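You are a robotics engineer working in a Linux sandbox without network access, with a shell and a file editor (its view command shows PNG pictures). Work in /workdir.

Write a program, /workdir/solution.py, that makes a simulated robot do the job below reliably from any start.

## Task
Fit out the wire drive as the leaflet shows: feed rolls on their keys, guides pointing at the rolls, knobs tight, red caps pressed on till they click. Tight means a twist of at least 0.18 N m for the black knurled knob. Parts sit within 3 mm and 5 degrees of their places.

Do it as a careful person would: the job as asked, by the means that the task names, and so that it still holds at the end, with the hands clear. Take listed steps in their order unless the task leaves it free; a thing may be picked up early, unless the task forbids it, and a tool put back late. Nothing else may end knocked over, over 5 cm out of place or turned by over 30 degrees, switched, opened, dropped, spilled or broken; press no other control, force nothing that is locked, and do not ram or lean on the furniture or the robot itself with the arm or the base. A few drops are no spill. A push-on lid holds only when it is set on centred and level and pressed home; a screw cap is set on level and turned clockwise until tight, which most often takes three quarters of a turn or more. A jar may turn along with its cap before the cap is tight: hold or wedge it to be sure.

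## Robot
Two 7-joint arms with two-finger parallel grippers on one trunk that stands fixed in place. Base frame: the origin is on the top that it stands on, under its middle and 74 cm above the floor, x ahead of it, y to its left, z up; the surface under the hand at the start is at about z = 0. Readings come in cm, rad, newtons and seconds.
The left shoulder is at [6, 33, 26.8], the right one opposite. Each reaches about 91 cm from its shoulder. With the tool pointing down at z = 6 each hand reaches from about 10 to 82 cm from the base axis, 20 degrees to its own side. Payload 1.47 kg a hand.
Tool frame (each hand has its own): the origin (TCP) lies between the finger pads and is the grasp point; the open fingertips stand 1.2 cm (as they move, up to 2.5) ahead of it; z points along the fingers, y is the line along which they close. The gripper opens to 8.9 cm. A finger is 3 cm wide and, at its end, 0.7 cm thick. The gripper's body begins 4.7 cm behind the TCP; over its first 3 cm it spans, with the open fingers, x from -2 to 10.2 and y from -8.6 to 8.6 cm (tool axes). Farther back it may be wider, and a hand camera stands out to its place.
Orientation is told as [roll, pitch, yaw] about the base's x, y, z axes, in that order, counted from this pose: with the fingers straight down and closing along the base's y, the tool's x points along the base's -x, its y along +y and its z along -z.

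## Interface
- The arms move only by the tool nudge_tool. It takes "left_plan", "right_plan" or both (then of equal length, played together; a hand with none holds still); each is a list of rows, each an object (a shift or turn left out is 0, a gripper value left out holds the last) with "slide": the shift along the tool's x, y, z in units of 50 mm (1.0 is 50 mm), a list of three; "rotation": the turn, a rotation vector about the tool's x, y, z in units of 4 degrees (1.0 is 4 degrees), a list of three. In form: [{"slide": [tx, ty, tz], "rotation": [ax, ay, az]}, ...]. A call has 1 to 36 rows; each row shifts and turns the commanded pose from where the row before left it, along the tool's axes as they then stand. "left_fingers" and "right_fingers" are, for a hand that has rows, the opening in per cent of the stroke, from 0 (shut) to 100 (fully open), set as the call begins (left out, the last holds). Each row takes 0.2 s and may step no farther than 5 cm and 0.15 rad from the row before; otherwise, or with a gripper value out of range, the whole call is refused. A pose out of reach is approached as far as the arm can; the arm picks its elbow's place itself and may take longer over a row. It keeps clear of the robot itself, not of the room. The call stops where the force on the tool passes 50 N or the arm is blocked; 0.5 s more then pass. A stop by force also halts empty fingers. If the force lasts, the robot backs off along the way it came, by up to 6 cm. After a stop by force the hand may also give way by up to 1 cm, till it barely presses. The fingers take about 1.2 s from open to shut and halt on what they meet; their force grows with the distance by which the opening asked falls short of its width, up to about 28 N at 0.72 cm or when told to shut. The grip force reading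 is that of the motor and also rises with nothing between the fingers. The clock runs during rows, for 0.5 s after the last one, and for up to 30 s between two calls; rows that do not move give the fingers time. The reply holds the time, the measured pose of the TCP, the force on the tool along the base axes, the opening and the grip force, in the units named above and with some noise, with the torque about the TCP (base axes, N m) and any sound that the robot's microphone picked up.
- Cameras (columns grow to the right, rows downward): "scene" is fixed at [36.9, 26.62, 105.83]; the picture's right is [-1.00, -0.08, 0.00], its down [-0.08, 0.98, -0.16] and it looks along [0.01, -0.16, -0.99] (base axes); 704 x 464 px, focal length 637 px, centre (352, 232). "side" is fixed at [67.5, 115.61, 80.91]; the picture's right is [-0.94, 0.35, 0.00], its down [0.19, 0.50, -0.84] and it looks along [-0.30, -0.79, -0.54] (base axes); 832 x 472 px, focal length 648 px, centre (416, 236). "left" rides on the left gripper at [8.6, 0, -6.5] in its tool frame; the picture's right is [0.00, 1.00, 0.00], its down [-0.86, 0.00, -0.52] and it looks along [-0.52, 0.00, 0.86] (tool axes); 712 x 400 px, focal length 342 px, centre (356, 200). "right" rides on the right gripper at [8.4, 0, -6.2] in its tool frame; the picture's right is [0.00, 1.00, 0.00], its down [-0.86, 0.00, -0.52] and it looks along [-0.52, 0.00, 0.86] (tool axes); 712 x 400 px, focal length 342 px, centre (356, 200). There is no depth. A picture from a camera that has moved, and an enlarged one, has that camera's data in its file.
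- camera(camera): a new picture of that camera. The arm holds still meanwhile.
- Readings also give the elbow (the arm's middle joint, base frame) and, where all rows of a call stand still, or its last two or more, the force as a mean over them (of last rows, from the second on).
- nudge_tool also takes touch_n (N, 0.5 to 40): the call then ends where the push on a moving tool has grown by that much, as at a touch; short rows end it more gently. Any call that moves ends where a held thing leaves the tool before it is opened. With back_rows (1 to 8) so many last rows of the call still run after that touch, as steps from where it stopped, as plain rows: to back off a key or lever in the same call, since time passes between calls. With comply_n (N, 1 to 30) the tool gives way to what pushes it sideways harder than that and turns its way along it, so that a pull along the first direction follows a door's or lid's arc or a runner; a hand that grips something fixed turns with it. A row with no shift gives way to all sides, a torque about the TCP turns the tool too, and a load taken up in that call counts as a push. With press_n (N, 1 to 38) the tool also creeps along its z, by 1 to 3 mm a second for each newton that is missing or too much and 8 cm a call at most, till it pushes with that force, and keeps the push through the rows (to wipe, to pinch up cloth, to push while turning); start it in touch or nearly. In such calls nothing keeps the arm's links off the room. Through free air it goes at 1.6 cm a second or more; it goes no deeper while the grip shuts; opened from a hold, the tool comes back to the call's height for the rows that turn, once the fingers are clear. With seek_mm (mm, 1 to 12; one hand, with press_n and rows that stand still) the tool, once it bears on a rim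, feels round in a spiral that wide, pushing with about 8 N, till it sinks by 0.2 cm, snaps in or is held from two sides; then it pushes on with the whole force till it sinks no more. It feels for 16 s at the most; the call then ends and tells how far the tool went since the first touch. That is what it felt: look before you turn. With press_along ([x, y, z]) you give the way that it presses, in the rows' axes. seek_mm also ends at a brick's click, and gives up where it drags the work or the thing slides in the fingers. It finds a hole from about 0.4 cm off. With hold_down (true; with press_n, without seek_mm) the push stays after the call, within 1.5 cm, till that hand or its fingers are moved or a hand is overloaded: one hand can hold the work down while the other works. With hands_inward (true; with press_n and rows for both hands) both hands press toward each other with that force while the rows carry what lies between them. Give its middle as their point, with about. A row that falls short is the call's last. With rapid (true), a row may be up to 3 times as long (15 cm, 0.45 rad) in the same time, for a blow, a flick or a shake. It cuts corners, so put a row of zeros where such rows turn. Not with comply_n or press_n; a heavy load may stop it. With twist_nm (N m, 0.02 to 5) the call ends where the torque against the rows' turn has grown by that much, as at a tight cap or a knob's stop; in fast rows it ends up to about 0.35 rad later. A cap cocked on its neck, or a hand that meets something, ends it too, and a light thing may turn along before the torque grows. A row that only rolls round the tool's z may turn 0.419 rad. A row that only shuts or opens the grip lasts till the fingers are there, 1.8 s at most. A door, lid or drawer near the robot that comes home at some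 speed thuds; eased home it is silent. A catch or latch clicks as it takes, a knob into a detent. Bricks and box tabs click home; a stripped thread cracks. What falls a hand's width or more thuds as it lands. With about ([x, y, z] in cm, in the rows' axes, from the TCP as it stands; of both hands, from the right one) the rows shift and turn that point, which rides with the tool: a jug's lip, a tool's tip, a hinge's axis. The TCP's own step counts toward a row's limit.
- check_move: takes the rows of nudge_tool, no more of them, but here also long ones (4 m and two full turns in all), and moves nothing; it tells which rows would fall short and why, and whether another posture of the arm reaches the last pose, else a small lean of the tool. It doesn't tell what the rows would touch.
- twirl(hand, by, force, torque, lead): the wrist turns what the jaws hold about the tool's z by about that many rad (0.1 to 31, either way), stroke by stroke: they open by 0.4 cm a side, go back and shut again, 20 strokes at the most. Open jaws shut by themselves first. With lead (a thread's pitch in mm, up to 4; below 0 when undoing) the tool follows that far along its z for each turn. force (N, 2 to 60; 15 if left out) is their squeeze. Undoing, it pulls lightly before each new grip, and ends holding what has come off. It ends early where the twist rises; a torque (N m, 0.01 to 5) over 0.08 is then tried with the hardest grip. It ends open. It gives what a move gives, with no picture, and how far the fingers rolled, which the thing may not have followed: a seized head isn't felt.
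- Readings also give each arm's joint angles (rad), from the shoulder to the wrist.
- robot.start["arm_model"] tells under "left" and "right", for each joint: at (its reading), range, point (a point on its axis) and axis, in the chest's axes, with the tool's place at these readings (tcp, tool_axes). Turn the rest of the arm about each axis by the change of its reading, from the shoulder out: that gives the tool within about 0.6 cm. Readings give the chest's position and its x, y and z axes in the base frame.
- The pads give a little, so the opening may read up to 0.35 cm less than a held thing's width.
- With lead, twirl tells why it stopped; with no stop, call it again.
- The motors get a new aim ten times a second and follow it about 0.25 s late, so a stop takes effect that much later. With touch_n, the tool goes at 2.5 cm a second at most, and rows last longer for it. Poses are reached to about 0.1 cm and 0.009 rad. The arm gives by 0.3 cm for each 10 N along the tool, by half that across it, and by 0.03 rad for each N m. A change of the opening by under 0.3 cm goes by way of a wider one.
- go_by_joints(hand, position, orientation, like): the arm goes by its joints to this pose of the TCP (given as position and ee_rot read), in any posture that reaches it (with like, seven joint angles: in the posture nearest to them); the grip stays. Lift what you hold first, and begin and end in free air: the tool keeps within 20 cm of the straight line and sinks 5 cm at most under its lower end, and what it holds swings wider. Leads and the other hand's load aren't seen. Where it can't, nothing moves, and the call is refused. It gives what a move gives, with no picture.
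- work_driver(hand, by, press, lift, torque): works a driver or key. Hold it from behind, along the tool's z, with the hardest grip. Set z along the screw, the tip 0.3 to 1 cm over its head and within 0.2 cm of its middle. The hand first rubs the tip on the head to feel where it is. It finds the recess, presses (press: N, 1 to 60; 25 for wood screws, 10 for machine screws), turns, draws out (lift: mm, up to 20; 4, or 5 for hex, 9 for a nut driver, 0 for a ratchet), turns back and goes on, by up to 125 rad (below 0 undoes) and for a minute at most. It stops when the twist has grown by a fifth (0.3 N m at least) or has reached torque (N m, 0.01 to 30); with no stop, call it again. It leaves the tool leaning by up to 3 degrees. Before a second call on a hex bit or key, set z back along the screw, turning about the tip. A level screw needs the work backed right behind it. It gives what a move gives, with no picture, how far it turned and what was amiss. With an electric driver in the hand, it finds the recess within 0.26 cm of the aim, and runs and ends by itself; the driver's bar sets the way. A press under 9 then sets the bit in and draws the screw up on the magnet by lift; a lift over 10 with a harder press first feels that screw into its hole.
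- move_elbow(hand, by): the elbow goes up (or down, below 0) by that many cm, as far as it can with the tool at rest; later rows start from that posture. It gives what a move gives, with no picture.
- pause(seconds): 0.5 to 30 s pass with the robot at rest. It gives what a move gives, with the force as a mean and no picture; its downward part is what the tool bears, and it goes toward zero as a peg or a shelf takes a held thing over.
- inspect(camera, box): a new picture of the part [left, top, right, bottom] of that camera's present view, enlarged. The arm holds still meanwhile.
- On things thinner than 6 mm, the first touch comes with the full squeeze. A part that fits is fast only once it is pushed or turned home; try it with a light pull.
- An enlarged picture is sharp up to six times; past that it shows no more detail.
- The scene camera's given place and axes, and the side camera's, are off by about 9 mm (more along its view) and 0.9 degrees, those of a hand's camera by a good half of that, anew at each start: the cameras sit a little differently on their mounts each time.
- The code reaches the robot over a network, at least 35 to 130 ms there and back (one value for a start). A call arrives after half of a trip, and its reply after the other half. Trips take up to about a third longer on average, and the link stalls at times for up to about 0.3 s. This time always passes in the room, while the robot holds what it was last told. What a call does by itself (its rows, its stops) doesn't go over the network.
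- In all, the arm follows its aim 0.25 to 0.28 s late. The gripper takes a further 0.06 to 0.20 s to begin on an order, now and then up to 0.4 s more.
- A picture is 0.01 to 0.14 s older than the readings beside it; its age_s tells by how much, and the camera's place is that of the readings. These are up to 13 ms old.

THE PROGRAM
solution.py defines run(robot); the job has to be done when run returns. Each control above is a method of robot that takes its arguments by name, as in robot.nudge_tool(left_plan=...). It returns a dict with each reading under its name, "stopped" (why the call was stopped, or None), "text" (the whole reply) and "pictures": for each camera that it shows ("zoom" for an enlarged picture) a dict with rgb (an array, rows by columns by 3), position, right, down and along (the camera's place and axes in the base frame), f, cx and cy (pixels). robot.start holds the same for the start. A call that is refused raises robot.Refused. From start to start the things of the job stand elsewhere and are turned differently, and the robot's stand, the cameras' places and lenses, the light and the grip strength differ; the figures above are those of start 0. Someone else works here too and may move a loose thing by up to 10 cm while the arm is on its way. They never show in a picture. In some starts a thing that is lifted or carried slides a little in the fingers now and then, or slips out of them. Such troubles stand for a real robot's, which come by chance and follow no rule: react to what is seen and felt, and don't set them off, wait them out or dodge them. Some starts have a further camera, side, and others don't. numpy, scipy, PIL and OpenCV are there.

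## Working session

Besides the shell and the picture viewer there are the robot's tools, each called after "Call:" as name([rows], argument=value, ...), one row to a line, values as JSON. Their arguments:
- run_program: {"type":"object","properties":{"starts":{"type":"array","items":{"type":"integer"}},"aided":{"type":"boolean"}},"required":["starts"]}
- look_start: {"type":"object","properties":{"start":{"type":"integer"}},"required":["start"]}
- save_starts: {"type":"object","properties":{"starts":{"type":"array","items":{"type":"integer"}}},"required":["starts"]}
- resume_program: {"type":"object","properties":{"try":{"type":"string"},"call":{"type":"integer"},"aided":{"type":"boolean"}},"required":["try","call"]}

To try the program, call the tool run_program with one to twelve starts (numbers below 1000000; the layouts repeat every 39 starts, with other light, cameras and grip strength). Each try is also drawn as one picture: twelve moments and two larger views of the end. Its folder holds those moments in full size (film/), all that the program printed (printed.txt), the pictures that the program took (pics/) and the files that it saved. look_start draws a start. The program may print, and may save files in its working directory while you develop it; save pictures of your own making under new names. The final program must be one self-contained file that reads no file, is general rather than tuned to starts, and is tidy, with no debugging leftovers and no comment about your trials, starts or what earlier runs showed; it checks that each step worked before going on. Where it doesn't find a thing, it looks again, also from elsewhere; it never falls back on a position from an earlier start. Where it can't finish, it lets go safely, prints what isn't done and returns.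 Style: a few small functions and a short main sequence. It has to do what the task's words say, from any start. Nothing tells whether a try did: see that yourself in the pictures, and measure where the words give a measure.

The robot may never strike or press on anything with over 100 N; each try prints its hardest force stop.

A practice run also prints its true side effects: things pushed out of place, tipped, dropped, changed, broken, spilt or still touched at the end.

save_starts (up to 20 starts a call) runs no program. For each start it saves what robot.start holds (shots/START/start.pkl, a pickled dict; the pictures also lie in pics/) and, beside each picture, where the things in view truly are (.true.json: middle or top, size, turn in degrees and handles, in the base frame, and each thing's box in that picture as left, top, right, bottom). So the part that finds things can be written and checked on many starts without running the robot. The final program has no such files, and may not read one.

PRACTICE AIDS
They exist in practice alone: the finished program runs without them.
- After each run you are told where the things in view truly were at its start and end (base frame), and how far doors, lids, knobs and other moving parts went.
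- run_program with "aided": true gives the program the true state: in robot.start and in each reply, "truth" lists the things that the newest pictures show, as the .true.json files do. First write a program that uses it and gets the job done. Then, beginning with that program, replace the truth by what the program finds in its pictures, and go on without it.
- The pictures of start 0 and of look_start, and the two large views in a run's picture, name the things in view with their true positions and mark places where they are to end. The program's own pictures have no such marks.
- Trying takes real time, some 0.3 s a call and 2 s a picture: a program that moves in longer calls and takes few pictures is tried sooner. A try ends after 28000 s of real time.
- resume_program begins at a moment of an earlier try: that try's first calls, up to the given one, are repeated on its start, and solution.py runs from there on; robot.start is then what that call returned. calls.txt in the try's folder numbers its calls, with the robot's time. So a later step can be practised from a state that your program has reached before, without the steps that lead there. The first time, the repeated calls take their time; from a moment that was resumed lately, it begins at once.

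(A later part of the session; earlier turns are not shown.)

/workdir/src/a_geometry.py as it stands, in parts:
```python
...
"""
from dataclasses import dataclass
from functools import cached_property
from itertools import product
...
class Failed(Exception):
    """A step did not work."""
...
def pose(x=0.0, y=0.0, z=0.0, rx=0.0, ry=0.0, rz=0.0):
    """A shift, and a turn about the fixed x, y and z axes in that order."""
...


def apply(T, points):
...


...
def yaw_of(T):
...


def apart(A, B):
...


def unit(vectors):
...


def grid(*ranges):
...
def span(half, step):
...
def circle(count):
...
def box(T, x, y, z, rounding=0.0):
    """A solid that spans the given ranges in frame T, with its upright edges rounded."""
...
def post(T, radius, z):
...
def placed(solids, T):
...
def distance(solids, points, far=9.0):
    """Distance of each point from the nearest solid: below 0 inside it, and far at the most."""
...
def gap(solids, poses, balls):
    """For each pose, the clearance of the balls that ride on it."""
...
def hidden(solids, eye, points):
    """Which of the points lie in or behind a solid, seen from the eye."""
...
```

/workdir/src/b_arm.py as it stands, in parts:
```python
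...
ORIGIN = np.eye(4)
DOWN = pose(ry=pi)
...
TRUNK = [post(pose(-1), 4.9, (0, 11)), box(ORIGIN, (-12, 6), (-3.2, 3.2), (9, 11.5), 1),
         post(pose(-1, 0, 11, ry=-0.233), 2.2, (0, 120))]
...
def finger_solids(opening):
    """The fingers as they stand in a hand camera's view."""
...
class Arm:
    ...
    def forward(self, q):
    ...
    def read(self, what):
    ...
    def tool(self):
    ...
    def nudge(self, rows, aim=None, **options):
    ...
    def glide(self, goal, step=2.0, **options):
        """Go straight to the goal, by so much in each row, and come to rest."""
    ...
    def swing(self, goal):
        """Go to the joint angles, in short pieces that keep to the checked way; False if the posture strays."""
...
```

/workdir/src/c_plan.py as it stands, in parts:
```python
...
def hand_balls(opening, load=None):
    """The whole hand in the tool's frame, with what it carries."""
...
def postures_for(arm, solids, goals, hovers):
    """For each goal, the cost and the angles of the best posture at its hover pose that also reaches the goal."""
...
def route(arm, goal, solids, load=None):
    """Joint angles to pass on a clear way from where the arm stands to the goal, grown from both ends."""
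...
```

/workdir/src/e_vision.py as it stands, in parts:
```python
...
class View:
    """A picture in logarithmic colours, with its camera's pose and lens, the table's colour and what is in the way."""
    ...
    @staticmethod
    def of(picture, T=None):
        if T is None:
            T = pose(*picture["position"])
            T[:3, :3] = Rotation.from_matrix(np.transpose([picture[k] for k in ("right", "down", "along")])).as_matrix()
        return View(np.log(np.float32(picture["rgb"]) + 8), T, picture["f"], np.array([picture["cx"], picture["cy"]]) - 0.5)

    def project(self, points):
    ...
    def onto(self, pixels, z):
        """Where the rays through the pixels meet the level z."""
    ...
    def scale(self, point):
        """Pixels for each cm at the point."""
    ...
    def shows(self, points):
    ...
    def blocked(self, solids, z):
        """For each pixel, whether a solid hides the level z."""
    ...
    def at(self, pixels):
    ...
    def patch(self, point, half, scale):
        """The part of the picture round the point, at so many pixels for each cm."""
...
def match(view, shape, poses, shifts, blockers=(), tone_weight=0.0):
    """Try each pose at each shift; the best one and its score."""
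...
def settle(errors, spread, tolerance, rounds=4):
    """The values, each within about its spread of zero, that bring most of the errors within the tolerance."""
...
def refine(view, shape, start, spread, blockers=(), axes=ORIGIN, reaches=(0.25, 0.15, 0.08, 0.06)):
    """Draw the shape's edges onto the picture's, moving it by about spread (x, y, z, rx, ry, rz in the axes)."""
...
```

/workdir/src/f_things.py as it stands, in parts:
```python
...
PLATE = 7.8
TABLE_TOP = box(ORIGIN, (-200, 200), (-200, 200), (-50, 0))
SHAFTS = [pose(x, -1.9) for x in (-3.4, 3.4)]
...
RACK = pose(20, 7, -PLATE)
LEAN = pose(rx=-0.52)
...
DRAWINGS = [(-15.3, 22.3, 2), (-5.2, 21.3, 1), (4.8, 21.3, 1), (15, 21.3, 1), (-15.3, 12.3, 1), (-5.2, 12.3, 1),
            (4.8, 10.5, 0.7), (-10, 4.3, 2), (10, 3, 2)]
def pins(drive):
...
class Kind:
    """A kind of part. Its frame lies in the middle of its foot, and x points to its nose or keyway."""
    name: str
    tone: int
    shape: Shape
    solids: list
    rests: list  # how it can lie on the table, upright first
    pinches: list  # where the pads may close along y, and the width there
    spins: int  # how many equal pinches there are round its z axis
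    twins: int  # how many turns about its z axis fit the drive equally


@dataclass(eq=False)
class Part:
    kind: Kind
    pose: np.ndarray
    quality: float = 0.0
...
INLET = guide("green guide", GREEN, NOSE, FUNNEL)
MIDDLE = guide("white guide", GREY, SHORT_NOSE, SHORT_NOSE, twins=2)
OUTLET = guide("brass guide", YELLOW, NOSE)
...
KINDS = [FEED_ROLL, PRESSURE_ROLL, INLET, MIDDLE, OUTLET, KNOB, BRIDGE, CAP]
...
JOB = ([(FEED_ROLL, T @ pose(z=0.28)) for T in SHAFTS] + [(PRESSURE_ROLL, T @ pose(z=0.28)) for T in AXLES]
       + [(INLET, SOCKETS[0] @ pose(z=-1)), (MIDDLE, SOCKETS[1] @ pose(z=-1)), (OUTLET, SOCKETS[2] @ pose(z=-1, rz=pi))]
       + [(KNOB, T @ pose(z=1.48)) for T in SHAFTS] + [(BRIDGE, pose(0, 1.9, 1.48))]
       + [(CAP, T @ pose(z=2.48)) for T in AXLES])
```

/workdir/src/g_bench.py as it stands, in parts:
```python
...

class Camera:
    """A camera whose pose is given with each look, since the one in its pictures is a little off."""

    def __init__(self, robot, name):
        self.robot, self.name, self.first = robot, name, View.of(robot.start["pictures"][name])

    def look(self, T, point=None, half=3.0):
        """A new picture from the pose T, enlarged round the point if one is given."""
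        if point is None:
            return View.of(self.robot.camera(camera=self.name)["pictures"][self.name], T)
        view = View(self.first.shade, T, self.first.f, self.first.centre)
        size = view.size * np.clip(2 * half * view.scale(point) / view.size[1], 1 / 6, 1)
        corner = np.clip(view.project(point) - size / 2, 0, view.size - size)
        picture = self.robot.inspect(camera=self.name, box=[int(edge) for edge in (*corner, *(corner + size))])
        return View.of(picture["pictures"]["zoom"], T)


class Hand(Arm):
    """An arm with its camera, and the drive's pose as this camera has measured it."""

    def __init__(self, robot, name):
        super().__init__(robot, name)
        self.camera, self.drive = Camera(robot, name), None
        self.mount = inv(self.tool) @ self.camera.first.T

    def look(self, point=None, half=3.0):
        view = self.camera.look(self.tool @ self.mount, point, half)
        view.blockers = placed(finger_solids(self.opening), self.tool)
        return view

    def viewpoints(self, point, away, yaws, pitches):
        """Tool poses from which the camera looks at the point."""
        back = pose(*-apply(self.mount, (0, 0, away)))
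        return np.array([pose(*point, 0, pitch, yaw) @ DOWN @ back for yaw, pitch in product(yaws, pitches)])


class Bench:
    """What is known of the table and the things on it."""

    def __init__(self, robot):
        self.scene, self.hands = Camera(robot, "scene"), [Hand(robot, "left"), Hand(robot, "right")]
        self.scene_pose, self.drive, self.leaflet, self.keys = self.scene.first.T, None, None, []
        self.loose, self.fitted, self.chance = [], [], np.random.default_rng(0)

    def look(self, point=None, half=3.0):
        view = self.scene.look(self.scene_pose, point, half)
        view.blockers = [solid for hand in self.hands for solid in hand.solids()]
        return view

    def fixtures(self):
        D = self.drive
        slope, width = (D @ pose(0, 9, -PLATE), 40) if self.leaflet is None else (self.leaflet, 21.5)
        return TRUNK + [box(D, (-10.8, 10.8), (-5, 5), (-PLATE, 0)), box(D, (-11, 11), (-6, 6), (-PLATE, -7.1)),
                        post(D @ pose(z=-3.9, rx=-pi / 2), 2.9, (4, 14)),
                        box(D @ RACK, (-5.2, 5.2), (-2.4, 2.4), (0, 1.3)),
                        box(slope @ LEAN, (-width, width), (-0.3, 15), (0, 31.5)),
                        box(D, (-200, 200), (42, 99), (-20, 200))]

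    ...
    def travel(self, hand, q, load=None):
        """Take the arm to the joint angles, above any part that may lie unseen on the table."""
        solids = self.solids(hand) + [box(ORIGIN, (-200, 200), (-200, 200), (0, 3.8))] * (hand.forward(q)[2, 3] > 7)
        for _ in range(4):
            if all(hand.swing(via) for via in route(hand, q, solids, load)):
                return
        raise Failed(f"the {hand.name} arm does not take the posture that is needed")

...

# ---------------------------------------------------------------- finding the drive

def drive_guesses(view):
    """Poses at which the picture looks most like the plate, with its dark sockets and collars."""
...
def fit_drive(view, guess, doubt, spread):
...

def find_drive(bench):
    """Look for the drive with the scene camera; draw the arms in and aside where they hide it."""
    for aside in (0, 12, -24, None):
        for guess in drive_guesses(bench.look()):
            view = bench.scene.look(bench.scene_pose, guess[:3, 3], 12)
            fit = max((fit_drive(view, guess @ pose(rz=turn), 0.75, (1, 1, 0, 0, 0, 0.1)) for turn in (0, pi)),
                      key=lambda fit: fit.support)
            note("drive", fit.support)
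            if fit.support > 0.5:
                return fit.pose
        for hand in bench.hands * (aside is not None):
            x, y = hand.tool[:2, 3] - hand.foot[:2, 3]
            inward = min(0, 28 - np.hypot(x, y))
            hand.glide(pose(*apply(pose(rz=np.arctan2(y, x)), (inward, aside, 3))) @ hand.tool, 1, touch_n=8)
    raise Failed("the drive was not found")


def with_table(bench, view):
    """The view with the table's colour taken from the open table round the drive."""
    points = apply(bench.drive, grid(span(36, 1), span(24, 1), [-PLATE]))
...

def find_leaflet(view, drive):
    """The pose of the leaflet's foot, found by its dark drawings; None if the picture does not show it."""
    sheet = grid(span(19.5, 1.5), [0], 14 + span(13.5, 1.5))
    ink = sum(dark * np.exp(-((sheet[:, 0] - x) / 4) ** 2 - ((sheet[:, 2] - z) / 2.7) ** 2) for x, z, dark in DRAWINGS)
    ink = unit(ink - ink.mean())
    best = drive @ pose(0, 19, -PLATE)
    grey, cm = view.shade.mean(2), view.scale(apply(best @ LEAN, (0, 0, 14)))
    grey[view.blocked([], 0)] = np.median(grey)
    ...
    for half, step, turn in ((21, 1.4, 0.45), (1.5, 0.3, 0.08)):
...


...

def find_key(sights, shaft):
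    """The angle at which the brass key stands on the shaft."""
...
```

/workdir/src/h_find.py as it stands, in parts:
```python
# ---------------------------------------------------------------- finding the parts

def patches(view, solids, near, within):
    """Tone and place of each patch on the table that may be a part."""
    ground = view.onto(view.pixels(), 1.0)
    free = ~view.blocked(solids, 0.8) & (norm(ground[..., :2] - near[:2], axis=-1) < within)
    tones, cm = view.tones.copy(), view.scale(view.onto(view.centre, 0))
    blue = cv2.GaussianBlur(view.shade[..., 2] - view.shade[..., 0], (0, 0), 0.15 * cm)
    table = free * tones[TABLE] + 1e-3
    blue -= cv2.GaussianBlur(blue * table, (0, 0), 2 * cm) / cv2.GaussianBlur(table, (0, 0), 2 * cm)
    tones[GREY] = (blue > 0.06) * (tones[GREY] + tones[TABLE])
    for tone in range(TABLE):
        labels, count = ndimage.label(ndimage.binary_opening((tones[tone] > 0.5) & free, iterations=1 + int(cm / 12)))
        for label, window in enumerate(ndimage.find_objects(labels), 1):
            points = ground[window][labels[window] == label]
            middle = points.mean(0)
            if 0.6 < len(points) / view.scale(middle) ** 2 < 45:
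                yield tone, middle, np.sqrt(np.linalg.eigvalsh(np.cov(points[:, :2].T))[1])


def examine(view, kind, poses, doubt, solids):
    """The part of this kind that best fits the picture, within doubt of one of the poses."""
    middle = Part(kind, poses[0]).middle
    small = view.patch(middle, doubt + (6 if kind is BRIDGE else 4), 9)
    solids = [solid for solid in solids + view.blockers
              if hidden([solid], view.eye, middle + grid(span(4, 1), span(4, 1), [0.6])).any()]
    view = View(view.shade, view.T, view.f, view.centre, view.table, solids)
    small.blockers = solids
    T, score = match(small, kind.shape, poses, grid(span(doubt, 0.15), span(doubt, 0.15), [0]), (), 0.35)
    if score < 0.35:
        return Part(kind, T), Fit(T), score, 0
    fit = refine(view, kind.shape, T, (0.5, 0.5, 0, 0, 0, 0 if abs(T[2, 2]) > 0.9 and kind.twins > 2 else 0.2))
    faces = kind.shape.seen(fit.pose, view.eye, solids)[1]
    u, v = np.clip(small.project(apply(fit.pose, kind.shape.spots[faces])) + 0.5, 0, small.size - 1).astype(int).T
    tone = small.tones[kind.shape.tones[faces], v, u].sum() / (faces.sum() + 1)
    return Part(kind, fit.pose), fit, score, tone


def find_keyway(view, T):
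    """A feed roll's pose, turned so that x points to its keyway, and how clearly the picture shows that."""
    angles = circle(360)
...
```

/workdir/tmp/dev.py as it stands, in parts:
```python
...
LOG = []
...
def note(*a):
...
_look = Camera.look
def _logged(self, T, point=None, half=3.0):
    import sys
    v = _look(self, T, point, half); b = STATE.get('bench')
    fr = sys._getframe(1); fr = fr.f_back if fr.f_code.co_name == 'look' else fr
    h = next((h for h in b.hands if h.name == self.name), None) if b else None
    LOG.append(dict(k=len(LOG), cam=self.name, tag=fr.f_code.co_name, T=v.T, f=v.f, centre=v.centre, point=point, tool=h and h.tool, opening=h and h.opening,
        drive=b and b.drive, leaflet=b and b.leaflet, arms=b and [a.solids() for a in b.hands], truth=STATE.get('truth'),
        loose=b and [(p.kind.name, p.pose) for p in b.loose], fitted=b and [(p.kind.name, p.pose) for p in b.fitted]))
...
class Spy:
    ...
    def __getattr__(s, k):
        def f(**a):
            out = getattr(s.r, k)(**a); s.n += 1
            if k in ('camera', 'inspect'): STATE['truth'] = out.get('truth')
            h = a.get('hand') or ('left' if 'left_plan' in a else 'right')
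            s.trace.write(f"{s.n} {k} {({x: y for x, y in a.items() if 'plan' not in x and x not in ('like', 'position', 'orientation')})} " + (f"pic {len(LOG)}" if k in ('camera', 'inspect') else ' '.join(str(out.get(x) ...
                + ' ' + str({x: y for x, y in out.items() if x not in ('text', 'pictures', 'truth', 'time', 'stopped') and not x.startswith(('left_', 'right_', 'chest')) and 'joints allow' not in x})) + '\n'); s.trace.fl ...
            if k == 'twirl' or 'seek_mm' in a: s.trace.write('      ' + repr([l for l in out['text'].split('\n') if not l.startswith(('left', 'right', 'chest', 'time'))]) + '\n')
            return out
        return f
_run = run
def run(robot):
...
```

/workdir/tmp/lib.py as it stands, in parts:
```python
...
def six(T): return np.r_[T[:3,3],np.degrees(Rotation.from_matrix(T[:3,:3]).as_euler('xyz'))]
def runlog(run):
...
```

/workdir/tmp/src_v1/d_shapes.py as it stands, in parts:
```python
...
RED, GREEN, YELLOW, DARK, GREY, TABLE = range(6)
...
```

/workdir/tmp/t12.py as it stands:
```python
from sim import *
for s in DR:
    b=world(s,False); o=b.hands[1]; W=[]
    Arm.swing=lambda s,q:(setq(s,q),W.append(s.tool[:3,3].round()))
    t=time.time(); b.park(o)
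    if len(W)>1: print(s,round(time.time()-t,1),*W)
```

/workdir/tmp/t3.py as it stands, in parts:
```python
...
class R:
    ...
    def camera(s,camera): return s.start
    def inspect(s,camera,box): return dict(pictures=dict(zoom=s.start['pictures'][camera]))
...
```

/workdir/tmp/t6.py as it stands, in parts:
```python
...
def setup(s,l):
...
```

```bash
cd /workdir; export OMP_NUM_THREADS=1; python3 - <<'E'
def sub(f,a,b):
    s=open(f).read(); assert s.count(a)==1,(f,a,s.count(a)); open(f,'w').write(s.replace(a,b))
sub('src/g_bench.py','''        """Take the arm to the joint angles, above any part that may lie unseen on the table."""
        solids = self.solids(hand) + [box(ORIGIN, (-200, 200), (-200, 200), (0, 3.8))] * (hand.forward(q)[2, 3] > 7)
''','')
sub('src/g_bench.py','route(hand, q, solids, load)):','route(hand, q, self.solids(hand), load)):')
E
cat > tmp/sub.py <<'E'
def sub(f,a,b):
    f=f if '/' in f else __import__('glob').glob(f'/workdir/src/{f}_*.py')[0]
    s=open(f).read(); assert s.count(a)==1,(f,a,s.count(a)); open(f,'w').write(s.replace(a,b))
E
sed -i 's/W.append(s.tool\[:3,3\].round()))/W.append(s.tool[:3,3].round()),1)/' tmp/t12.py; python3 tmp/t12.py | sed 's/array//g'; time python3 tmp/t11.py | sort -n
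```

```text
0 1.2 [ 18. -27.  52.] [  1. -45.  52.] [ -5. -59.  36.]
1 1.3 [16. 24. 52.] [ 1. 45. 52.] [-5. 59. 36.]
2 1.8 [14. 22. 52.] [13. 31. 52.] [-14.  53.  36.]
3 1.3 [17. 25. 52.] [ 1. 45. 52.] [-5. 59. 36.]
4 4.8 [ 15. -23.  52.] [ -4. -44.  60.] [-14. -53.  42.] [-14. -53.  36.]
5 1.2 [17. 25. 52.] [-22.  33.  36.]
6 1.2 [ 16. -24.  52.] [  1. -45.  52.] [ -5. -59.  36.]
9 1.2 [18. 26. 52.] [-22.  33.  36.]
10 1.5 [14. 23. 52.] [13. 31. 52.] [-14.  53.  36.]
11 1.3 [ 18. -27.  52.] [  1. -45.  52.] [ -5. -59.  36.]
14 1.2 [18. 26. 52.] [-22.  33.  36.]
16 1.6 [16. 24. 52.] [13. 31. 52.] [-14.  53.  36.]
17 1.7 [18. 27. 52.] [13. 31. 52.] [-14.  53.  36.]
18 4.1 [ 32. -20.  72.] [ 15. -32.  63.] [ -7. -30.  58.] [-14. -53.  36.]
19 1.5 [16. 24. 52.] [13. 31. 52.] [-14.  53.  36.]
20 1.3 [16. 24. 52.] [ 1. 45. 52.] [-5. 59. 36.]
23 1.5 [16. 24. 52.] [13. 31. 52.] [-14.  53.  36.]
24 1.6 [14. 22. 52.] [13. 31. 52.] [-14.  53.  36.]
26 22.8 [ 10. -21.  71.] [ -4. -34.  73.] [-14. -53.  36.]
27 1.3 [16. 24. 52.] [ 1. 45. 52.] [-5. 59. 36.]
30 1.3 [ 19. -30.  52.] [  1. -45.  52.] [ -5. -59.  36.]
31 1.2 [15. 23. 52.] [-22.  33.  36.]
32 2.3 [ 14. -23.  52.] [  5. -24.  50.] [-14. -53.  36.]
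0 18 0 0 0 0 0 0 14 0 0 0 0 14
1 20 0 0 0 0 0 0 0 0 0 0 0 0
2 37 0 0 0 0 [green guide NONE [15.1  1.4 -7.1]] 0 0 0 0 0 0 0
3 14 0 0 0 0 0 0 0 0 0 0 0 0
4 16 0 0 0 0 0 0 0 0 0 0 0 0
5 29 0 30 0 0 0 0 0 0 0 0 0 0
6 19 0 0 0 0 14 0 0 0 0 0 0 0
7 16 0 0 0 0 0 0 0 0 0 0 0 0
8 21 0 0 0 0 0 0 0 0 ? 0 0 0
9 36 0 14 0 0 [green guide NONE [11.9  7.2 -7.1]] 0 0 0 0 0 0 0
10 22 0 0 0 0 0 0 0 0 0 0 0 0
11 15 0 0 0 0 0 0 0 0 0 0 0 0
12 27 0 0 0 0 0 0 0 0 0 0 0 0
13 20 0 14 0 0 0 0 0 0 14(knob)>0 0 0 0
14 24 0 0 0 0 0 0 0 0 0 0 0 0
15 15 0 0 0 0 0 0 0 0 0 0 0 0
16 16 0 30 0 0 0 0 0 0 0 0 0 0
17 22 0 0 0 0 0 0 0 0 0 0 0 0
18 21 0 0 [pressure roll NONE [-5.   8.6 -7.2]] 0 0 0 0 0 0 0 0 0
19 17 0 0 0 0 0 0 0 0 0 0 0 0
20 17 0 0 0 0 0 0 0 0 0 0 0 0
21 25 0 0 0 0 0 0 0 0 0 0 0 0
22 22 0 30 0 0 0 0 0 0 0 0 0 0
23 17 0 0 0 0 0 0 0 0 0 0 0 0
24 16 0 0 0 0 0 0 0 0 0 0 0 0
25 35 0 0 0 0 0 0 0 14(knob)>0 0 0 0 0
26 17 0 0 0 0 0 0 0 0 0 0 0 0
27 16 0 0 0 0 0 0 0 0 0 0 0 0
28 28 0 0 0 0 [green guide NONE [13.9  2.5 -7.1]] 0 0 0 0 0 0 0
29 27 0 0 0 0 0(green guide)>60/30 0 0 0 0 0 0 0
30 30 0 0 0 0 0 0 0(brass guide)>60/30 0 0 0 0 0
31 48 0 30[feed roll there is no clear way for the right arm] [pressure roll NONE [-7.5  7.6 -7.2]] 0 0 0 0 0 0 0 0 0
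32 23 0 0 0 0 0 0 0 0 0 0 0 0
33 36 0 0 0 0 0(green guide)>0(green guide)>60/30 0 0 0 14(knob)>0 0 0 0
34 15 0 0 0 0 0 0 0 0 0 0 0 0
36 15 0 0 0 0 0 0 0 0 0 0 0 0
37 15 0 0 0 0 0 0 0 0 0 0 0 0
38 13 0 0 0 0 0 0 0 0 0 0 0 0
real	7m42.298s
user	14m30.553s
sys	0m1.049s
```

```bash
cd /workdir; ls src; grep -n "def travel" -A8 src/g_bench.py; cat tmp/sub.py; ps aux | grep python | grep -v grep | head -3
```

```text
a_geometry.py
b_arm.py
c_plan.py
d_shapes.py
e_vision.py
f_things.py
g_bench.py
h_find.py
i_grasp.py
67:    def travel(self, hand, q, load=None):
68-        for _ in range(4):
69-            if all(hand.swing(via) for via in route(hand, q, self.solids(hand), load)):
70-                return
71-        raise Failed(f"the {hand.name} arm does not take the posture that is needed")
72-
73-    def visit(self, hand, goals, costs=0.0):
74-        """Take the empty hand to the handiest of the goals; False if it can reach none."""
75-        solids = self.solids(hand)
def sub(f,a,b):
    f=f if '/' in f else __import__('glob').glob(f'/workdir/src/{f}_*.py')[0]
    s=open(f).read(); assert s.count(a)==1,(f,a,s.count(a)); open(f,'w').write(s.replace(a,b))
```

```bash
cd /workdir; grep -n "24" tmp/ex[2-4].py | cut -c1-250 | head; export OMP_NUM_THREADS=1; cat > tmp/t12.py <<'E'
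from t6 import *
import lib
S=[]
lib.note=lambda *a:S.append(a[-1])
for d in sorted(glob.glob('runs/009_start*')):
    s=int(d.split('start')[1]); L=runlog(f'009_start{s}'); l=L[7]
    b,v=setup(s,l); f=find_leaflet(v,b.drive); r=inv(b.drive)@v.T
    print(s,l['tag'],six(inv(b.drive)@b.leaflet)[[0,1,5]].round(1),r[:3,3].round(),r[:3,2].round(2),r[:3,1].round(2),round(S[-1],2),None if f is None else six(inv(b.leaflet)@f)[[0,1,5]].round(1))
E
python3 tmp/t12.py
```

```text
tmp/ex4.py:10:    pt=apply(b.drive,(0,24,0))
tmp/ex4.py:21:    for x,y in((20,0),(-20,0)): b.scene.look(apply(b.drive,(x,y,-PLATE)),24)
0 run [-10.1  19.   -0.4] [-8. -3. 31.] [ 0.19  0.65 -0.74] [0.23 0.7  0.68] 0.74 [0.  1.  0.4]
13 run [ -1.2  20.5 -10.2] [-9. -3. 31.] [ 0.21  0.64 -0.74] [0.22 0.7  0.68] 0.72 [0.3 1.2 0.9]
14 run [ 7.1 21.5 -3.1] [-8. -3. 31.] [ 0.2   0.65 -0.74] [0.22 0.7  0.68] 0.77 [0.5 0.9 0.8]
15 run [-2.6 17.5 -0.3] [-8. -3. 31.] [ 0.19  0.65 -0.74] [0.22 0.71 0.67] 0.75 [0.4 0.7 2.3]Traceback (most recent call last):
  File "/workdir/tmp/t12.py", line 6, in <module>
    s=int(d.split('start')[1]); L=runlog(f'009_start{s}'); l=L[7]
                                                             ~^^^
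IndexError: list index out of range
```

```bash
cd /workdir; sed -n 9,14p tmp/ex4.py | cut -c1-220; tail -3 runs/009_start2/printed.txt | cut -c1-300; tail -4 runs/009_start2/trace.txt | cut -c1-300; ls runs/009_start3/pics | wc -l
```

```text
    b.drive=h.drive;print(six(b.drive))
    pt=apply(b.drive,(0,24,0))
    b.visit(h,h.viewpoints(pt,42,yaw_of(b.drive)+pi/2+span(.6,.3),(0,-.2,.2)))
    for v in (b.scene.look(),h.look()):
        L=find_leaflet(v,b.drive)
        if L is not None: b.leaflet=L
<run_path>.Failed: there is no room to park the left arm

cpu 66 pictures 2 calls 2
1 camera {'camera': 'scene'} pic 0
2 inspect {'camera': 'scene', 'box': [237, 153, 470, 306]} pic 1
12
```

```bash
cd /workdir; cp -r src tmp/src_v2; python3 - <<'E'
import sys; sys.path.insert(0,'tmp')
from sub import sub
s=open('src/g_bench.py').read()
a=s.index('class Hand(Arm):'); b=s.index('# ---------------------------------------------------------------- finding the drive')
s=s[:a]+'''class Hand(Arm):
    """An arm with its camera, and what it holds."""

    def __init__(self, robot, name):
        super().__init__(robot, name)
        self.camera, self.hold = Camera(robot, name), None
        self.mount = inv(self.tool) @ self.camera.first.T

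    def look(self, point=None, half=3.0):
        return self.camera.look(self.tool @ self.mount, point, half, placed(finger_solids(self.opening), self.tool))

    def viewpoints(self, point, away, yaws, pitches):
        """Tool poses from which the camera looks at the point."""
        back = pose(*-apply(self.mount, (0, 0, away)))
        return np.array([pose(*point, 0, pitch, yaw) @ DOWN @ back for yaw, pitch in product(yaws, pitches)])


class Bench:
    """What is known of the table and the things on it; one hand works there and the other stands aside."""

    def __init__(self, robot):
        self.scene, self.hand, self.other = Camera(robot, "scene"), Hand(robot, "left"), Hand(robot, "right")
        self.drive, self.leaflet, self.loose, self.fitted = None, None, [], []
        self.chance = np.random.default_rng(0)

    def fixtures(self):
        """What stands fixed on the table, and the wall behind it. An unseen leaflet may stand anywhere in its row."""
        D = self.drive
        slope, width = (D @ pose(0, 9, -PLATE), 40) if self.leaflet is None else (self.leaflet, 21.5)
        return TRUNK + [box(D, (-10.8, 10.8), (-5, 5), (-PLATE, 0)), box(D, (-11, 11), (-6, 6), (-PLATE, -7.1)),
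                        post(D @ pose(z=-3.9, rx=-pi / 2), 2.9, (4, 14)),
                        box(D @ RACK, (-5.2, 5.2), (-2.4, 2.4), (0, 1.3)),
                        box(slope @ LEAN, (-width, width), (-0.3, 15), (0, 31.5)),
                        box(D, (-200, 200), (42, 99), (-20, 200))]

    def screens(self):
        """What may hide the table from the working hand's camera."""
        return self.fixtures() + self.hand.column + self.other.column

    def solids(self, but=None, hand=None):
        """Everything that the hand has to keep clear of, the table first."""
        parts = [solid for part in self.loose + self.fitted if part is not but for solid in part.solids()]
        arm = self.hand if hand is self.other else self.other
        return [TABLE_TOP] + self.fixtures() + pins(self.drive) + parts + arm.solids()

    def missing(self):
        return list(Counter(kind for kind, _ in JOB) - Counter(part.kind for part in self.loose + self.fitted))

    def travel(self, hand, q):
        for _ in range(4):
            load = hand.hold.balls() if hand.hold else None
            if all(hand.swing(via) for via in route(hand, q, self.solids(hand=hand), load)):
                return
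        raise Failed(f"the {hand.name} arm does not take the posture that is needed")

    def visit(self, hand, goals, costs=0.0):
        """Take the empty hand to the handiest of the goals; False if it can reach none."""
        solids = self.solids(hand=hand)
        cost, q = postures_for(hand, solids, goals, goals)
        cost = np.where(gap(solids + hand.column, goals, hand_balls(hand.opening)) > 1.5, cost + costs, np.inf)
        for i in np.argsort(cost)[:min(3, np.isfinite(cost).sum())]:
            try:
                self.travel(hand, q[i])
            except Failed as failure:
                note("Trying another way:", failure)
                continue
            hand.nudge([{}], hand.aim)
            return True
        return False

    def park(self, hand):
        spots = [hand.foot @ pose(rz=angle) @ pose(28, 0, 36) for angle in circle(16)]
        goals = np.array([spot @ pose(rz=yaw) @ DOWN for spot in spots for yaw in (pi / 2, pi, -pi / 2)])
        nearness = np.maximum(0, 62 - norm(goals[:, :2, 3] - self.drive[:2, 3], axis=1))
        if not self.visit(hand, goals, 0.05 * nearness):
            raise Failed(f"there is no room to park the {hand.name} arm")


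'''+s[b:]
a=s.index('class Camera:'); b=s.index('class Hand(Arm):')
s=s[:a]+'''class Camera:
    """A camera whose pose is given with each look, since the one in its pictures is a little off."""

    def __init__(self, robot, name):
        self.robot, self.name, self.first = robot, name, View.of(robot.start["pictures"][name])

    def field(self, T):
        """What the camera takes in from the pose T."""
        return View(self.first.shade, T, self.first.f, self.first.centre)

    def look(self, T, point=None, half=3.0, blockers=()):
        """A new picture from the pose T, enlarged round the point if one is given."""
        if point is None:
            return View.of(self.robot.camera(camera=self.name)["pictures"][self.name], T, blockers)
        view = self.field(T)
        size = view.size * np.clip(2 * half * view.scale(point) / view.size[1], 1 / 6, 1)
        corner = np.clip(view.project(point) - size / 2, 0, view.size - size)
        picture = self.robot.inspect(camera=self.name, box=[int(edge) for edge in (*corner, *(corner + size))])
        return View.of(picture["pictures"]["zoom"], T, blockers)


'''+s[b:]
a=s.index('def find_drive(bench):'); b=s.index('def find_leaflet(')
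s=s[:a]+'''def find_drive(bench):
    """Look for the drive with the scene camera; draw the arms in and aside where they hide it."""
    scene = bench.scene
    for aside in (0, 12, -24, None):
        for guess in drive_guesses(scene.look(scene.first.T)):
            view = scene.look(scene.first.T, guess[:3, 3], 12)
            fit = max((fit_drive(view, guess @ pose(rz=turn), 0.75, (1, 1, 0, 0, 0, 0.1)) for turn in (0, pi)),
                      key=lambda fit: fit.support)
            note("drive", fit.support)
            if fit.support > 0.5:
                return fit.pose
        for hand in (bench.hand, bench.other) if aside is not None else ():
            x, y = hand.tool[:2, 3] - hand.foot[:2, 3]
            inward = min(0, 28 - np.hypot(x, y))
            hand.glide(pose(*apply(pose(rz=np.arctan2(y, x)), (inward, aside, 3))) @ hand.tool, 1, touch_n=8)
    raise Failed("the drive was not found")


'''+s[b:]
a=s.index('def find_leaflet('); b=s.index('def find_key(')
s=s[:a]+'''def fit_leaflet(view, drive):
    """The pose of the leaflet's foot at which its dark drawings best fit the picture, and how well they do."""
    sheet = grid(span(19.5, 1.5), [0], 14 + span(13.5, 1.5))
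    ink = sum(dark * np.exp(-((sheet[:, 0] - x) / 4) ** 2 - ((sheet[:, 2] - z) / 2.7) ** 2) for x, z, dark in DRAWINGS)
    ink = unit(ink - ink.mean())
    best = drive @ pose(0, 19, -PLATE)
    grey, cm = view.shade.mean(2), view.scale(apply(best @ LEAN, (0, 0, 14)))
    grey[view.blocked([], 0)] = np.median(grey)
    darkness = np.clip(cv2.GaussianBlur(grey, (0, 0), 4 * cm) - cv2.GaussianBlur(grey, (0, 0), 0.9 * cm), -0.2, 0.4)
    for half, step, turn in ((21, 1.4, 0.45), (1.5, 0.3, 0.08)):
        tries = []
        shifts = grid(span(half, step), span(0.7 * half, 0.7 * step), [0])
        for yaw in span(turn, turn / 7):
            points = apply(best @ pose(rz=yaw) @ LEAN, sheet) + (shifts @ best[:3, :3].T)[:, None]
            seen = cv2.remap(darkness, np.float32(view.project(points)), None, cv2.INTER_LINEAR)
            scores = unit(seen - seen.mean(1, keepdims=True)) @ ink
            tries.append((scores.max(), best @ pose(*shifts[scores.argmax()], rz=yaw)))
        score, best = max(tries, key=lambda tried: tried[0])
    return best @ pose(y=-0.9), score


def find_leaflet(bench):
    """Look for the leaflet behind the drive, so as to keep clear of it."""
    hand, fits, turns = bench.hand, [], span(0.6, 0.3)
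    for across, away in ((0, 42), (-8, 48), (8, 48), (0, 36)):
        goals = hand.viewpoints(apply(bench.drive, (across, 24, 0)), away, yaw_of(bench.drive) + pi / 2 + turns,
                                (0, -0.2, 0.2))
        if bench.visit(hand, goals, np.repeat(np.abs(turns), 3)):
            fits.append(fit_leaflet(hand.look(), bench.drive))
            note("leaflet", *fits[-1])
            if fits[-1][1] > 0.66 or any(apart(fits[-1][0], earlier) < 2.5 for earlier, _ in fits[:-1]):
                return fits[-1][0]
    raise Failed("the leaflet was not found")


def calibrate(bench):
    """Look at the drive from all sides, and solve for the camera's place on the hand and the drive's pose."""
    hand, sights, leeway = bench.hand, [], span(0.45, 0.15)
    for yaw in yaw_of(bench.drive) + circle(6) + pi / 2:
        aim = bench.drive[:3, 3] + apply(pose(rz=yaw), (0, 3 * (-1) ** len(sights), 0))
        if bench.visit(hand, hand.viewpoints(aim, 17.5, yaw + leeway, (0, 0.25)),
                       np.add.outer(3 * np.abs(leeway), (0, 0.5)).ravel()):
            view = hand.look(bench.drive[:3, 3], 7.5)
            fit = fit_drive(view, bench.drive, 3, (1, 1, 1.6, 0.05, 0.05, 0.1))
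            if fit.support > 0.6:
                sights.append((view, fit))
    if len(sights) < 4:
        raise Failed(f"the {hand.name} camera has not seen enough of the drive")

    def drive(x):
        return bench.drive @ pose(x[6], x[7], rz=x[8])

    def errors(x):
        return np.concatenate([fit.errors(view, view.T @ inv(view.T @ pose(*x[:6])) @ drive(x)) for view, fit in sights])

    x = settle(errors, np.array([1, 1, 2, 0.03, 0.03, 0.03, 3, 3, 0.1]), 0.04, 12)
    note("calibration", x, np.median(np.abs(errors(x))), [round(fit.support, 2) for _, fit in sights])
    if np.median(np.abs(errors(x))) > 0.05:
        raise Failed(f"the {hand.name} camera's pictures of the drive disagree")
    hand.mount, bench.drive = hand.mount @ pose(*x[:6]), drive(x)
    return sights


'''+s[b:]
open('src/g_bench.py','w').write(s)
sub('a','from dataclasses import dataclass\n','from collections import Counter\nfrom dataclasses import dataclass\n')
sub('e','''    def of(picture, T=None):''','''    def of(picture, T=None, blockers=()):''')
sub('e','''        return View(np.log(np.float32(picture["rgb"]) + 8), T, picture["f"], np.array([picture["cx"], picture["cy"]]) - 0.5)''',
'''        centre = np.array([picture["cx"], picture["cy"]]) - 0.5
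        return View(np.log(np.float32(picture["rgb"]) + 8), T, picture["f"], centre, None, blockers)''')
sub('f','''    twins: int  # how many turns about its z axis fit the drive equally
''','''    twins: int  # how many turns about its z axis fit the drive equally

    @property
    def size(self):
        """How far it stands out from its middle."""
        return norm(self.shape.points - Part(self, ORIGIN).middle, axis=1).max()
''')
s=open('src/h_find.py').read()
s='''# ---------------------------------------------------------------- finding the parts

SURE = 0.6  # the share of a part's edges that a picture has to bear out


def look_at_table(bench, point=None, half=3.0):
    """A picture of the working hand, with the colour of the open table in it."""
    view = bench.hand.look(point, half)
    pixels = view.pixels()[::10, ::10]
    ground = view.onto(pixels, 0.05)
    free = ((np.abs(apply(inv(bench.drive), ground)[..., :2]) < (45, 28)).all(-1)
            & ~hidden(bench.screens() + view.blockers, view.eye, ground))
    colours = view.at(pixels)[free if free.sum() > 100 else free | True]
    view.table = np.median(colours[:, 1]) + np.median(colours - colours[:, 1:2], 0)
    return view


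def patches(view, screens, near):
    """Tone and place of each patch on the table that may be a part."""
    ground = view.onto(view.pixels(), 1.0)
    free = ~view.blocked(screens, 0.8) & (norm(ground - near, axis=-1) < 60) & (norm(ground - view.eye, axis=-1) < 65)
    tones, cm = view.tones.copy(), view.scale(view.onto(view.centre, 0))
    blue = cv2.GaussianBlur(view.shade[..., 2] - view.shade[..., 0], (0, 0), 0.15 * cm)
    table = free * tones[TABLE] + 1e-3
    blue -= cv2.GaussianBlur(blue * table, (0, 0), 2 * cm) / cv2.GaussianBlur(table, (0, 0), 2 * cm)
    tones[GREY] = (blue > 0.06) * (tones[GREY] + tones[TABLE])
    for tone in range(TABLE):
        labels, _ = ndimage.label(ndimage.binary_opening((tones[tone] > 0.5) & free, iterations=1 + int(cm / 12)))
        for label, window in enumerate(ndimage.find_objects(labels), 1):
            points = ground[window][labels[window] == label]
            if 0.6 < len(points) / view.scale(points.mean(0)) ** 2 < 45:
                yield tone, points.mean(0)


def examine(view, kind, poses, doubt, screens):
    """The part of this kind that best fits the picture, within doubt of one of the poses."""
    middle = Part(kind, poses[0]).middle
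    around = middle + grid(span(4, 1), span(4, 1), [0.6])
    screens = [solid for solid in screens + view.blockers if hidden([solid], view.eye, around).any()]
    view = View(view.shade, view.T, view.f, view.centre, view.table, screens)
    small = view.patch(middle, doubt + kind.size + 1.5, 9)
    T, score = match(small, kind.shape, poses, grid(span(doubt, 0.15), span(doubt, 0.15), [0]), (), 0.35)
    if score < 0.3:
        return Part(kind, T)
    fit = refine(view, kind.shape, T, (0.5, 0.5, 0, 0, 0, 0.2 * (kind.spins == 2 or abs(T[2, 2]) < 0.9)))
    faces = kind.shape.seen(fit.pose, view.eye, screens)[1]
    u, v = np.clip(small.project(apply(fit.pose, kind.shape.spots[faces])) + 0.5, 0, small.size - 1).astype(int).T
    tone = small.tones[kind.shape.tones[faces], v, u].sum() / (faces.sum() + 1)
    shown = fit.count / kind.shape.seen(fit.pose, view.eye)[0].sum()
    note("  examined", kind.name, fit.pose, score, fit.support, tone, shown)
    return Part(kind, fit.pose, fit.support * min(1, tone / 0.6) * min(1, shown / 0.5))


def identify(bench, view, kinds, point, known=()):
    """The part that the picture shows at the point, however it lies; None if there is none of these kinds."""
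    in_rack = (np.abs(apply(inv(bench.drive @ RACK), point)[:2]) < (5, 2)).all()
    found = [examine(view, part.kind, [part.pose], 1.0, bench.screens()) for part in known]
    for kind in kinds:
        for rest in kind.rests[:1 if in_rack else None]:
            middle = Part(kind, rest).middle
            x, y, _ = view.onto(view.project(point), middle[2])
            yaws = circle(36 if kind.spins == 2 or abs(rest[2, 2]) < 0.9 else 1)
            poses = [pose(x, y, 0.2 * in_rack, rz=yaw) @ pose(*-middle[:2]) @ rest for yaw in yaws]
            found.append(examine(view, kind, poses, 1.5, bench.screens()))
    best = max(found, key=lambda part: part.quality + 0.1 * part.upright)
    return best if best.quality > SURE else None


def notice(bench):
    """Add the missing parts that the hand sees from where it is, after a closer look at each."""
    view = look_at_table(bench)
    slots = apply(bench.drive @ RACK, grid((-4, 0, 4), [0], [2]))
    slots = slots[view.shows(slots) & ~hidden(bench.screens() + view.blockers, view.eye, slots)]
    guesses = [([kind for kind in KINDS if kind.tone == tone], point)
               for tone, point in patches(view, bench.screens(), bench.drive[:3, 3])]
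    for kinds, point in guesses + [((INLET, MIDDLE, OUTLET), slot) for slot in slots]:
        known = [solid for part in bench.loose for solid in part.solids()]
        if set(kinds) & set(bench.missing()) and distance(known, point[None])[0] > 0.3:
            part = identify(bench, look_at_table(bench, point, 1.5 + max(kind.size for kind in kinds)), kinds, point)
            if part and part.kind in bench.missing() and distance(known, part.middle[None])[0] > 0.3:
                note("found", part.kind.name, part.pose, part.quality)
                bench.loose.append(part)


def search(bench, near=None, views=12):
    """Look over the table, each time where most is still unseen and first near the given point, till all is found."""
    hand, screens = bench.hand, bench.screens()
    points = apply(bench.drive, grid(span(46, 2), span(32, 2) - 4, [0.8 - PLATE]))
    points = points[distance(screens, points) > 0.8]
    unseen = np.exp(-(norm(points - bench.drive[:3, 3], axis=1) / 30) ** 2)
    if near is not None:
        unseen += 10 * np.exp(-(norm(points[:, :2] - near[:2], axis=1) / 12) ** 2)
    neighbours = np.exp(-(norm(points[:, None] - points, axis=2) / 8) ** 2)

    def seen_from(tool):
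        view, blockers = hand.camera.field(tool @ hand.mount), screens + placed(finger_solids(hand.opening), tool)
        return view.shows(points) & (norm(points - view.eye, axis=1) < 45) & ~hidden(blockers, view.eye, points)

    for _ in range(views):
        if not bench.missing():
            return
        best = (neighbours @ unseen).argmax()
        goals = hand.viewpoints(points[best], 30, circle(8) + bench.chance.random(), (0.55, 0.25, -0.1))
        gains = np.array([unseen[seen_from(goal)].sum() for goal in goals])
        if bench.visit(hand, goals, -5 * gains / (gains.max() + 1e-9)):
            notice(bench)
            unseen[seen_from(hand.tool)] *= 0.2
        unseen *= 1 - 0.5 * neighbours[best]


'''+s[s.index('def find_keyway'):]
open('src/h_find.py','w').write(s)
E
cat > tmp/ex6.py <<'E'
def run(robot):
    bench = Bench(robot)
    bench.drive = find_drive(bench)
    bench.hand, bench.other = sorted((bench.hand, bench.other), key=lambda hand: apart(hand.foot, bench.drive))
    bench.park(bench.other)
    sights = calibrate(bench)
    note('keys', np.degrees([find_key(sights, T) for T in SHAFTS]), bench.drive)
    bench.leaflet = find_leaflet(bench)
    search(bench)
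    print([k.name for k in bench.missing()])
    LOG[-1]['loose'] = [(p.kind.name, p.pose) for p in bench.loose]

E
python3 - <<'E'
import sys; sys.path.insert(0,'/workdir/tmp')
from sub import sub
f='/workdir/tmp/dev.py'
sub(f,'def _logged(self, T, point=None, half=3.0):','def _logged(self, T, point=None, half=3.0, blockers=()):')
sub(f,'v = _look(self, T, point, half);','v = _look(self, T, point, half, blockers);')
sub(f,"fr = sys._getframe(1); fr = fr.f_back if fr.f_code.co_name == 'look' else fr","fr = sys._getframe(1)\n    while fr.f_code.co_name in ('look', 'look_at_table'): fr = fr.f_back")
sub(f,'for h in b.hands if','for h in (b.hand, b.other) if')
sub(f,"arms=b and [a.solids() for a in b.hands], ","half=half, mount=h and h.mount, hold=h and h.hold and (h.hold.kind.name, h.hold.grasp), ")
sub(f,"""h + '_width', 'stopped'))
                + ' ' + str({x: y for x, y in out.items() if x not in ('text', 'pictures', 'truth', 'time', 'stopped') and not x.startswith(('left_', 'right_', 'chest')) and 'joints allow' not in x})) + '\\n')""",
"""h + '_width')) + ' ' + str(out.get('stopped') or '')[:150]
                + (f" dq {np.abs(np.subtract(a['like'], out[h + '_joint angles'])).max():.2f}" if 'like' in a else '')
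                + ' ' + str({x: str(y)[:120] for x, y in out.items() if x not in ('text', 'pictures', 'truth', 'time', 'stopped') and not x.startswith(('left_', 'right_', 'chest', 'stopped')) and 'joints allow' not in x} or '')) + '\\n')""")
sub(f,"""            if k == 'twirl' or 'seek_mm' in a: s.trace.write('      ' + repr([l for l in out['text'].split('\\n') if not l.startswith(('left', 'right', 'chest', 'time'))]) + '\\n')
""","")
sub(f,"            out = getattr(s.r, k)(**a); s.n += 1\n","""            try: out = getattr(s.r, k)(**a); s.n += 1
            except s.Refused as e: s.trace.write(f'    # REFUSED {k} {e}\\n'); raise
""")
sub(f,"f\"{s.n} {k} {({x: y for x, y in a.items() if 'plan' not in x and x not in ('like', 'position', 'orientation')})} \"","f\"{s.n} {k[:5]} {({x: np.round(y, 2).tolist() for x, y in a.items() if 'plan' not in x and x not in ('like', 'position', 'orientation', 'hand', 'camera', 'box')}) or ''} \"")
sub(f,"h + '_wrist_torque', ","")
E
mkdir -p tmp/hold; mv src/i_grasp.py tmp/hold/; ./build.sh tmp/ex6.py tmp/dev.py; mv tmp/hold/i_grasp.py src/
```

```text
1126 solution.py
```

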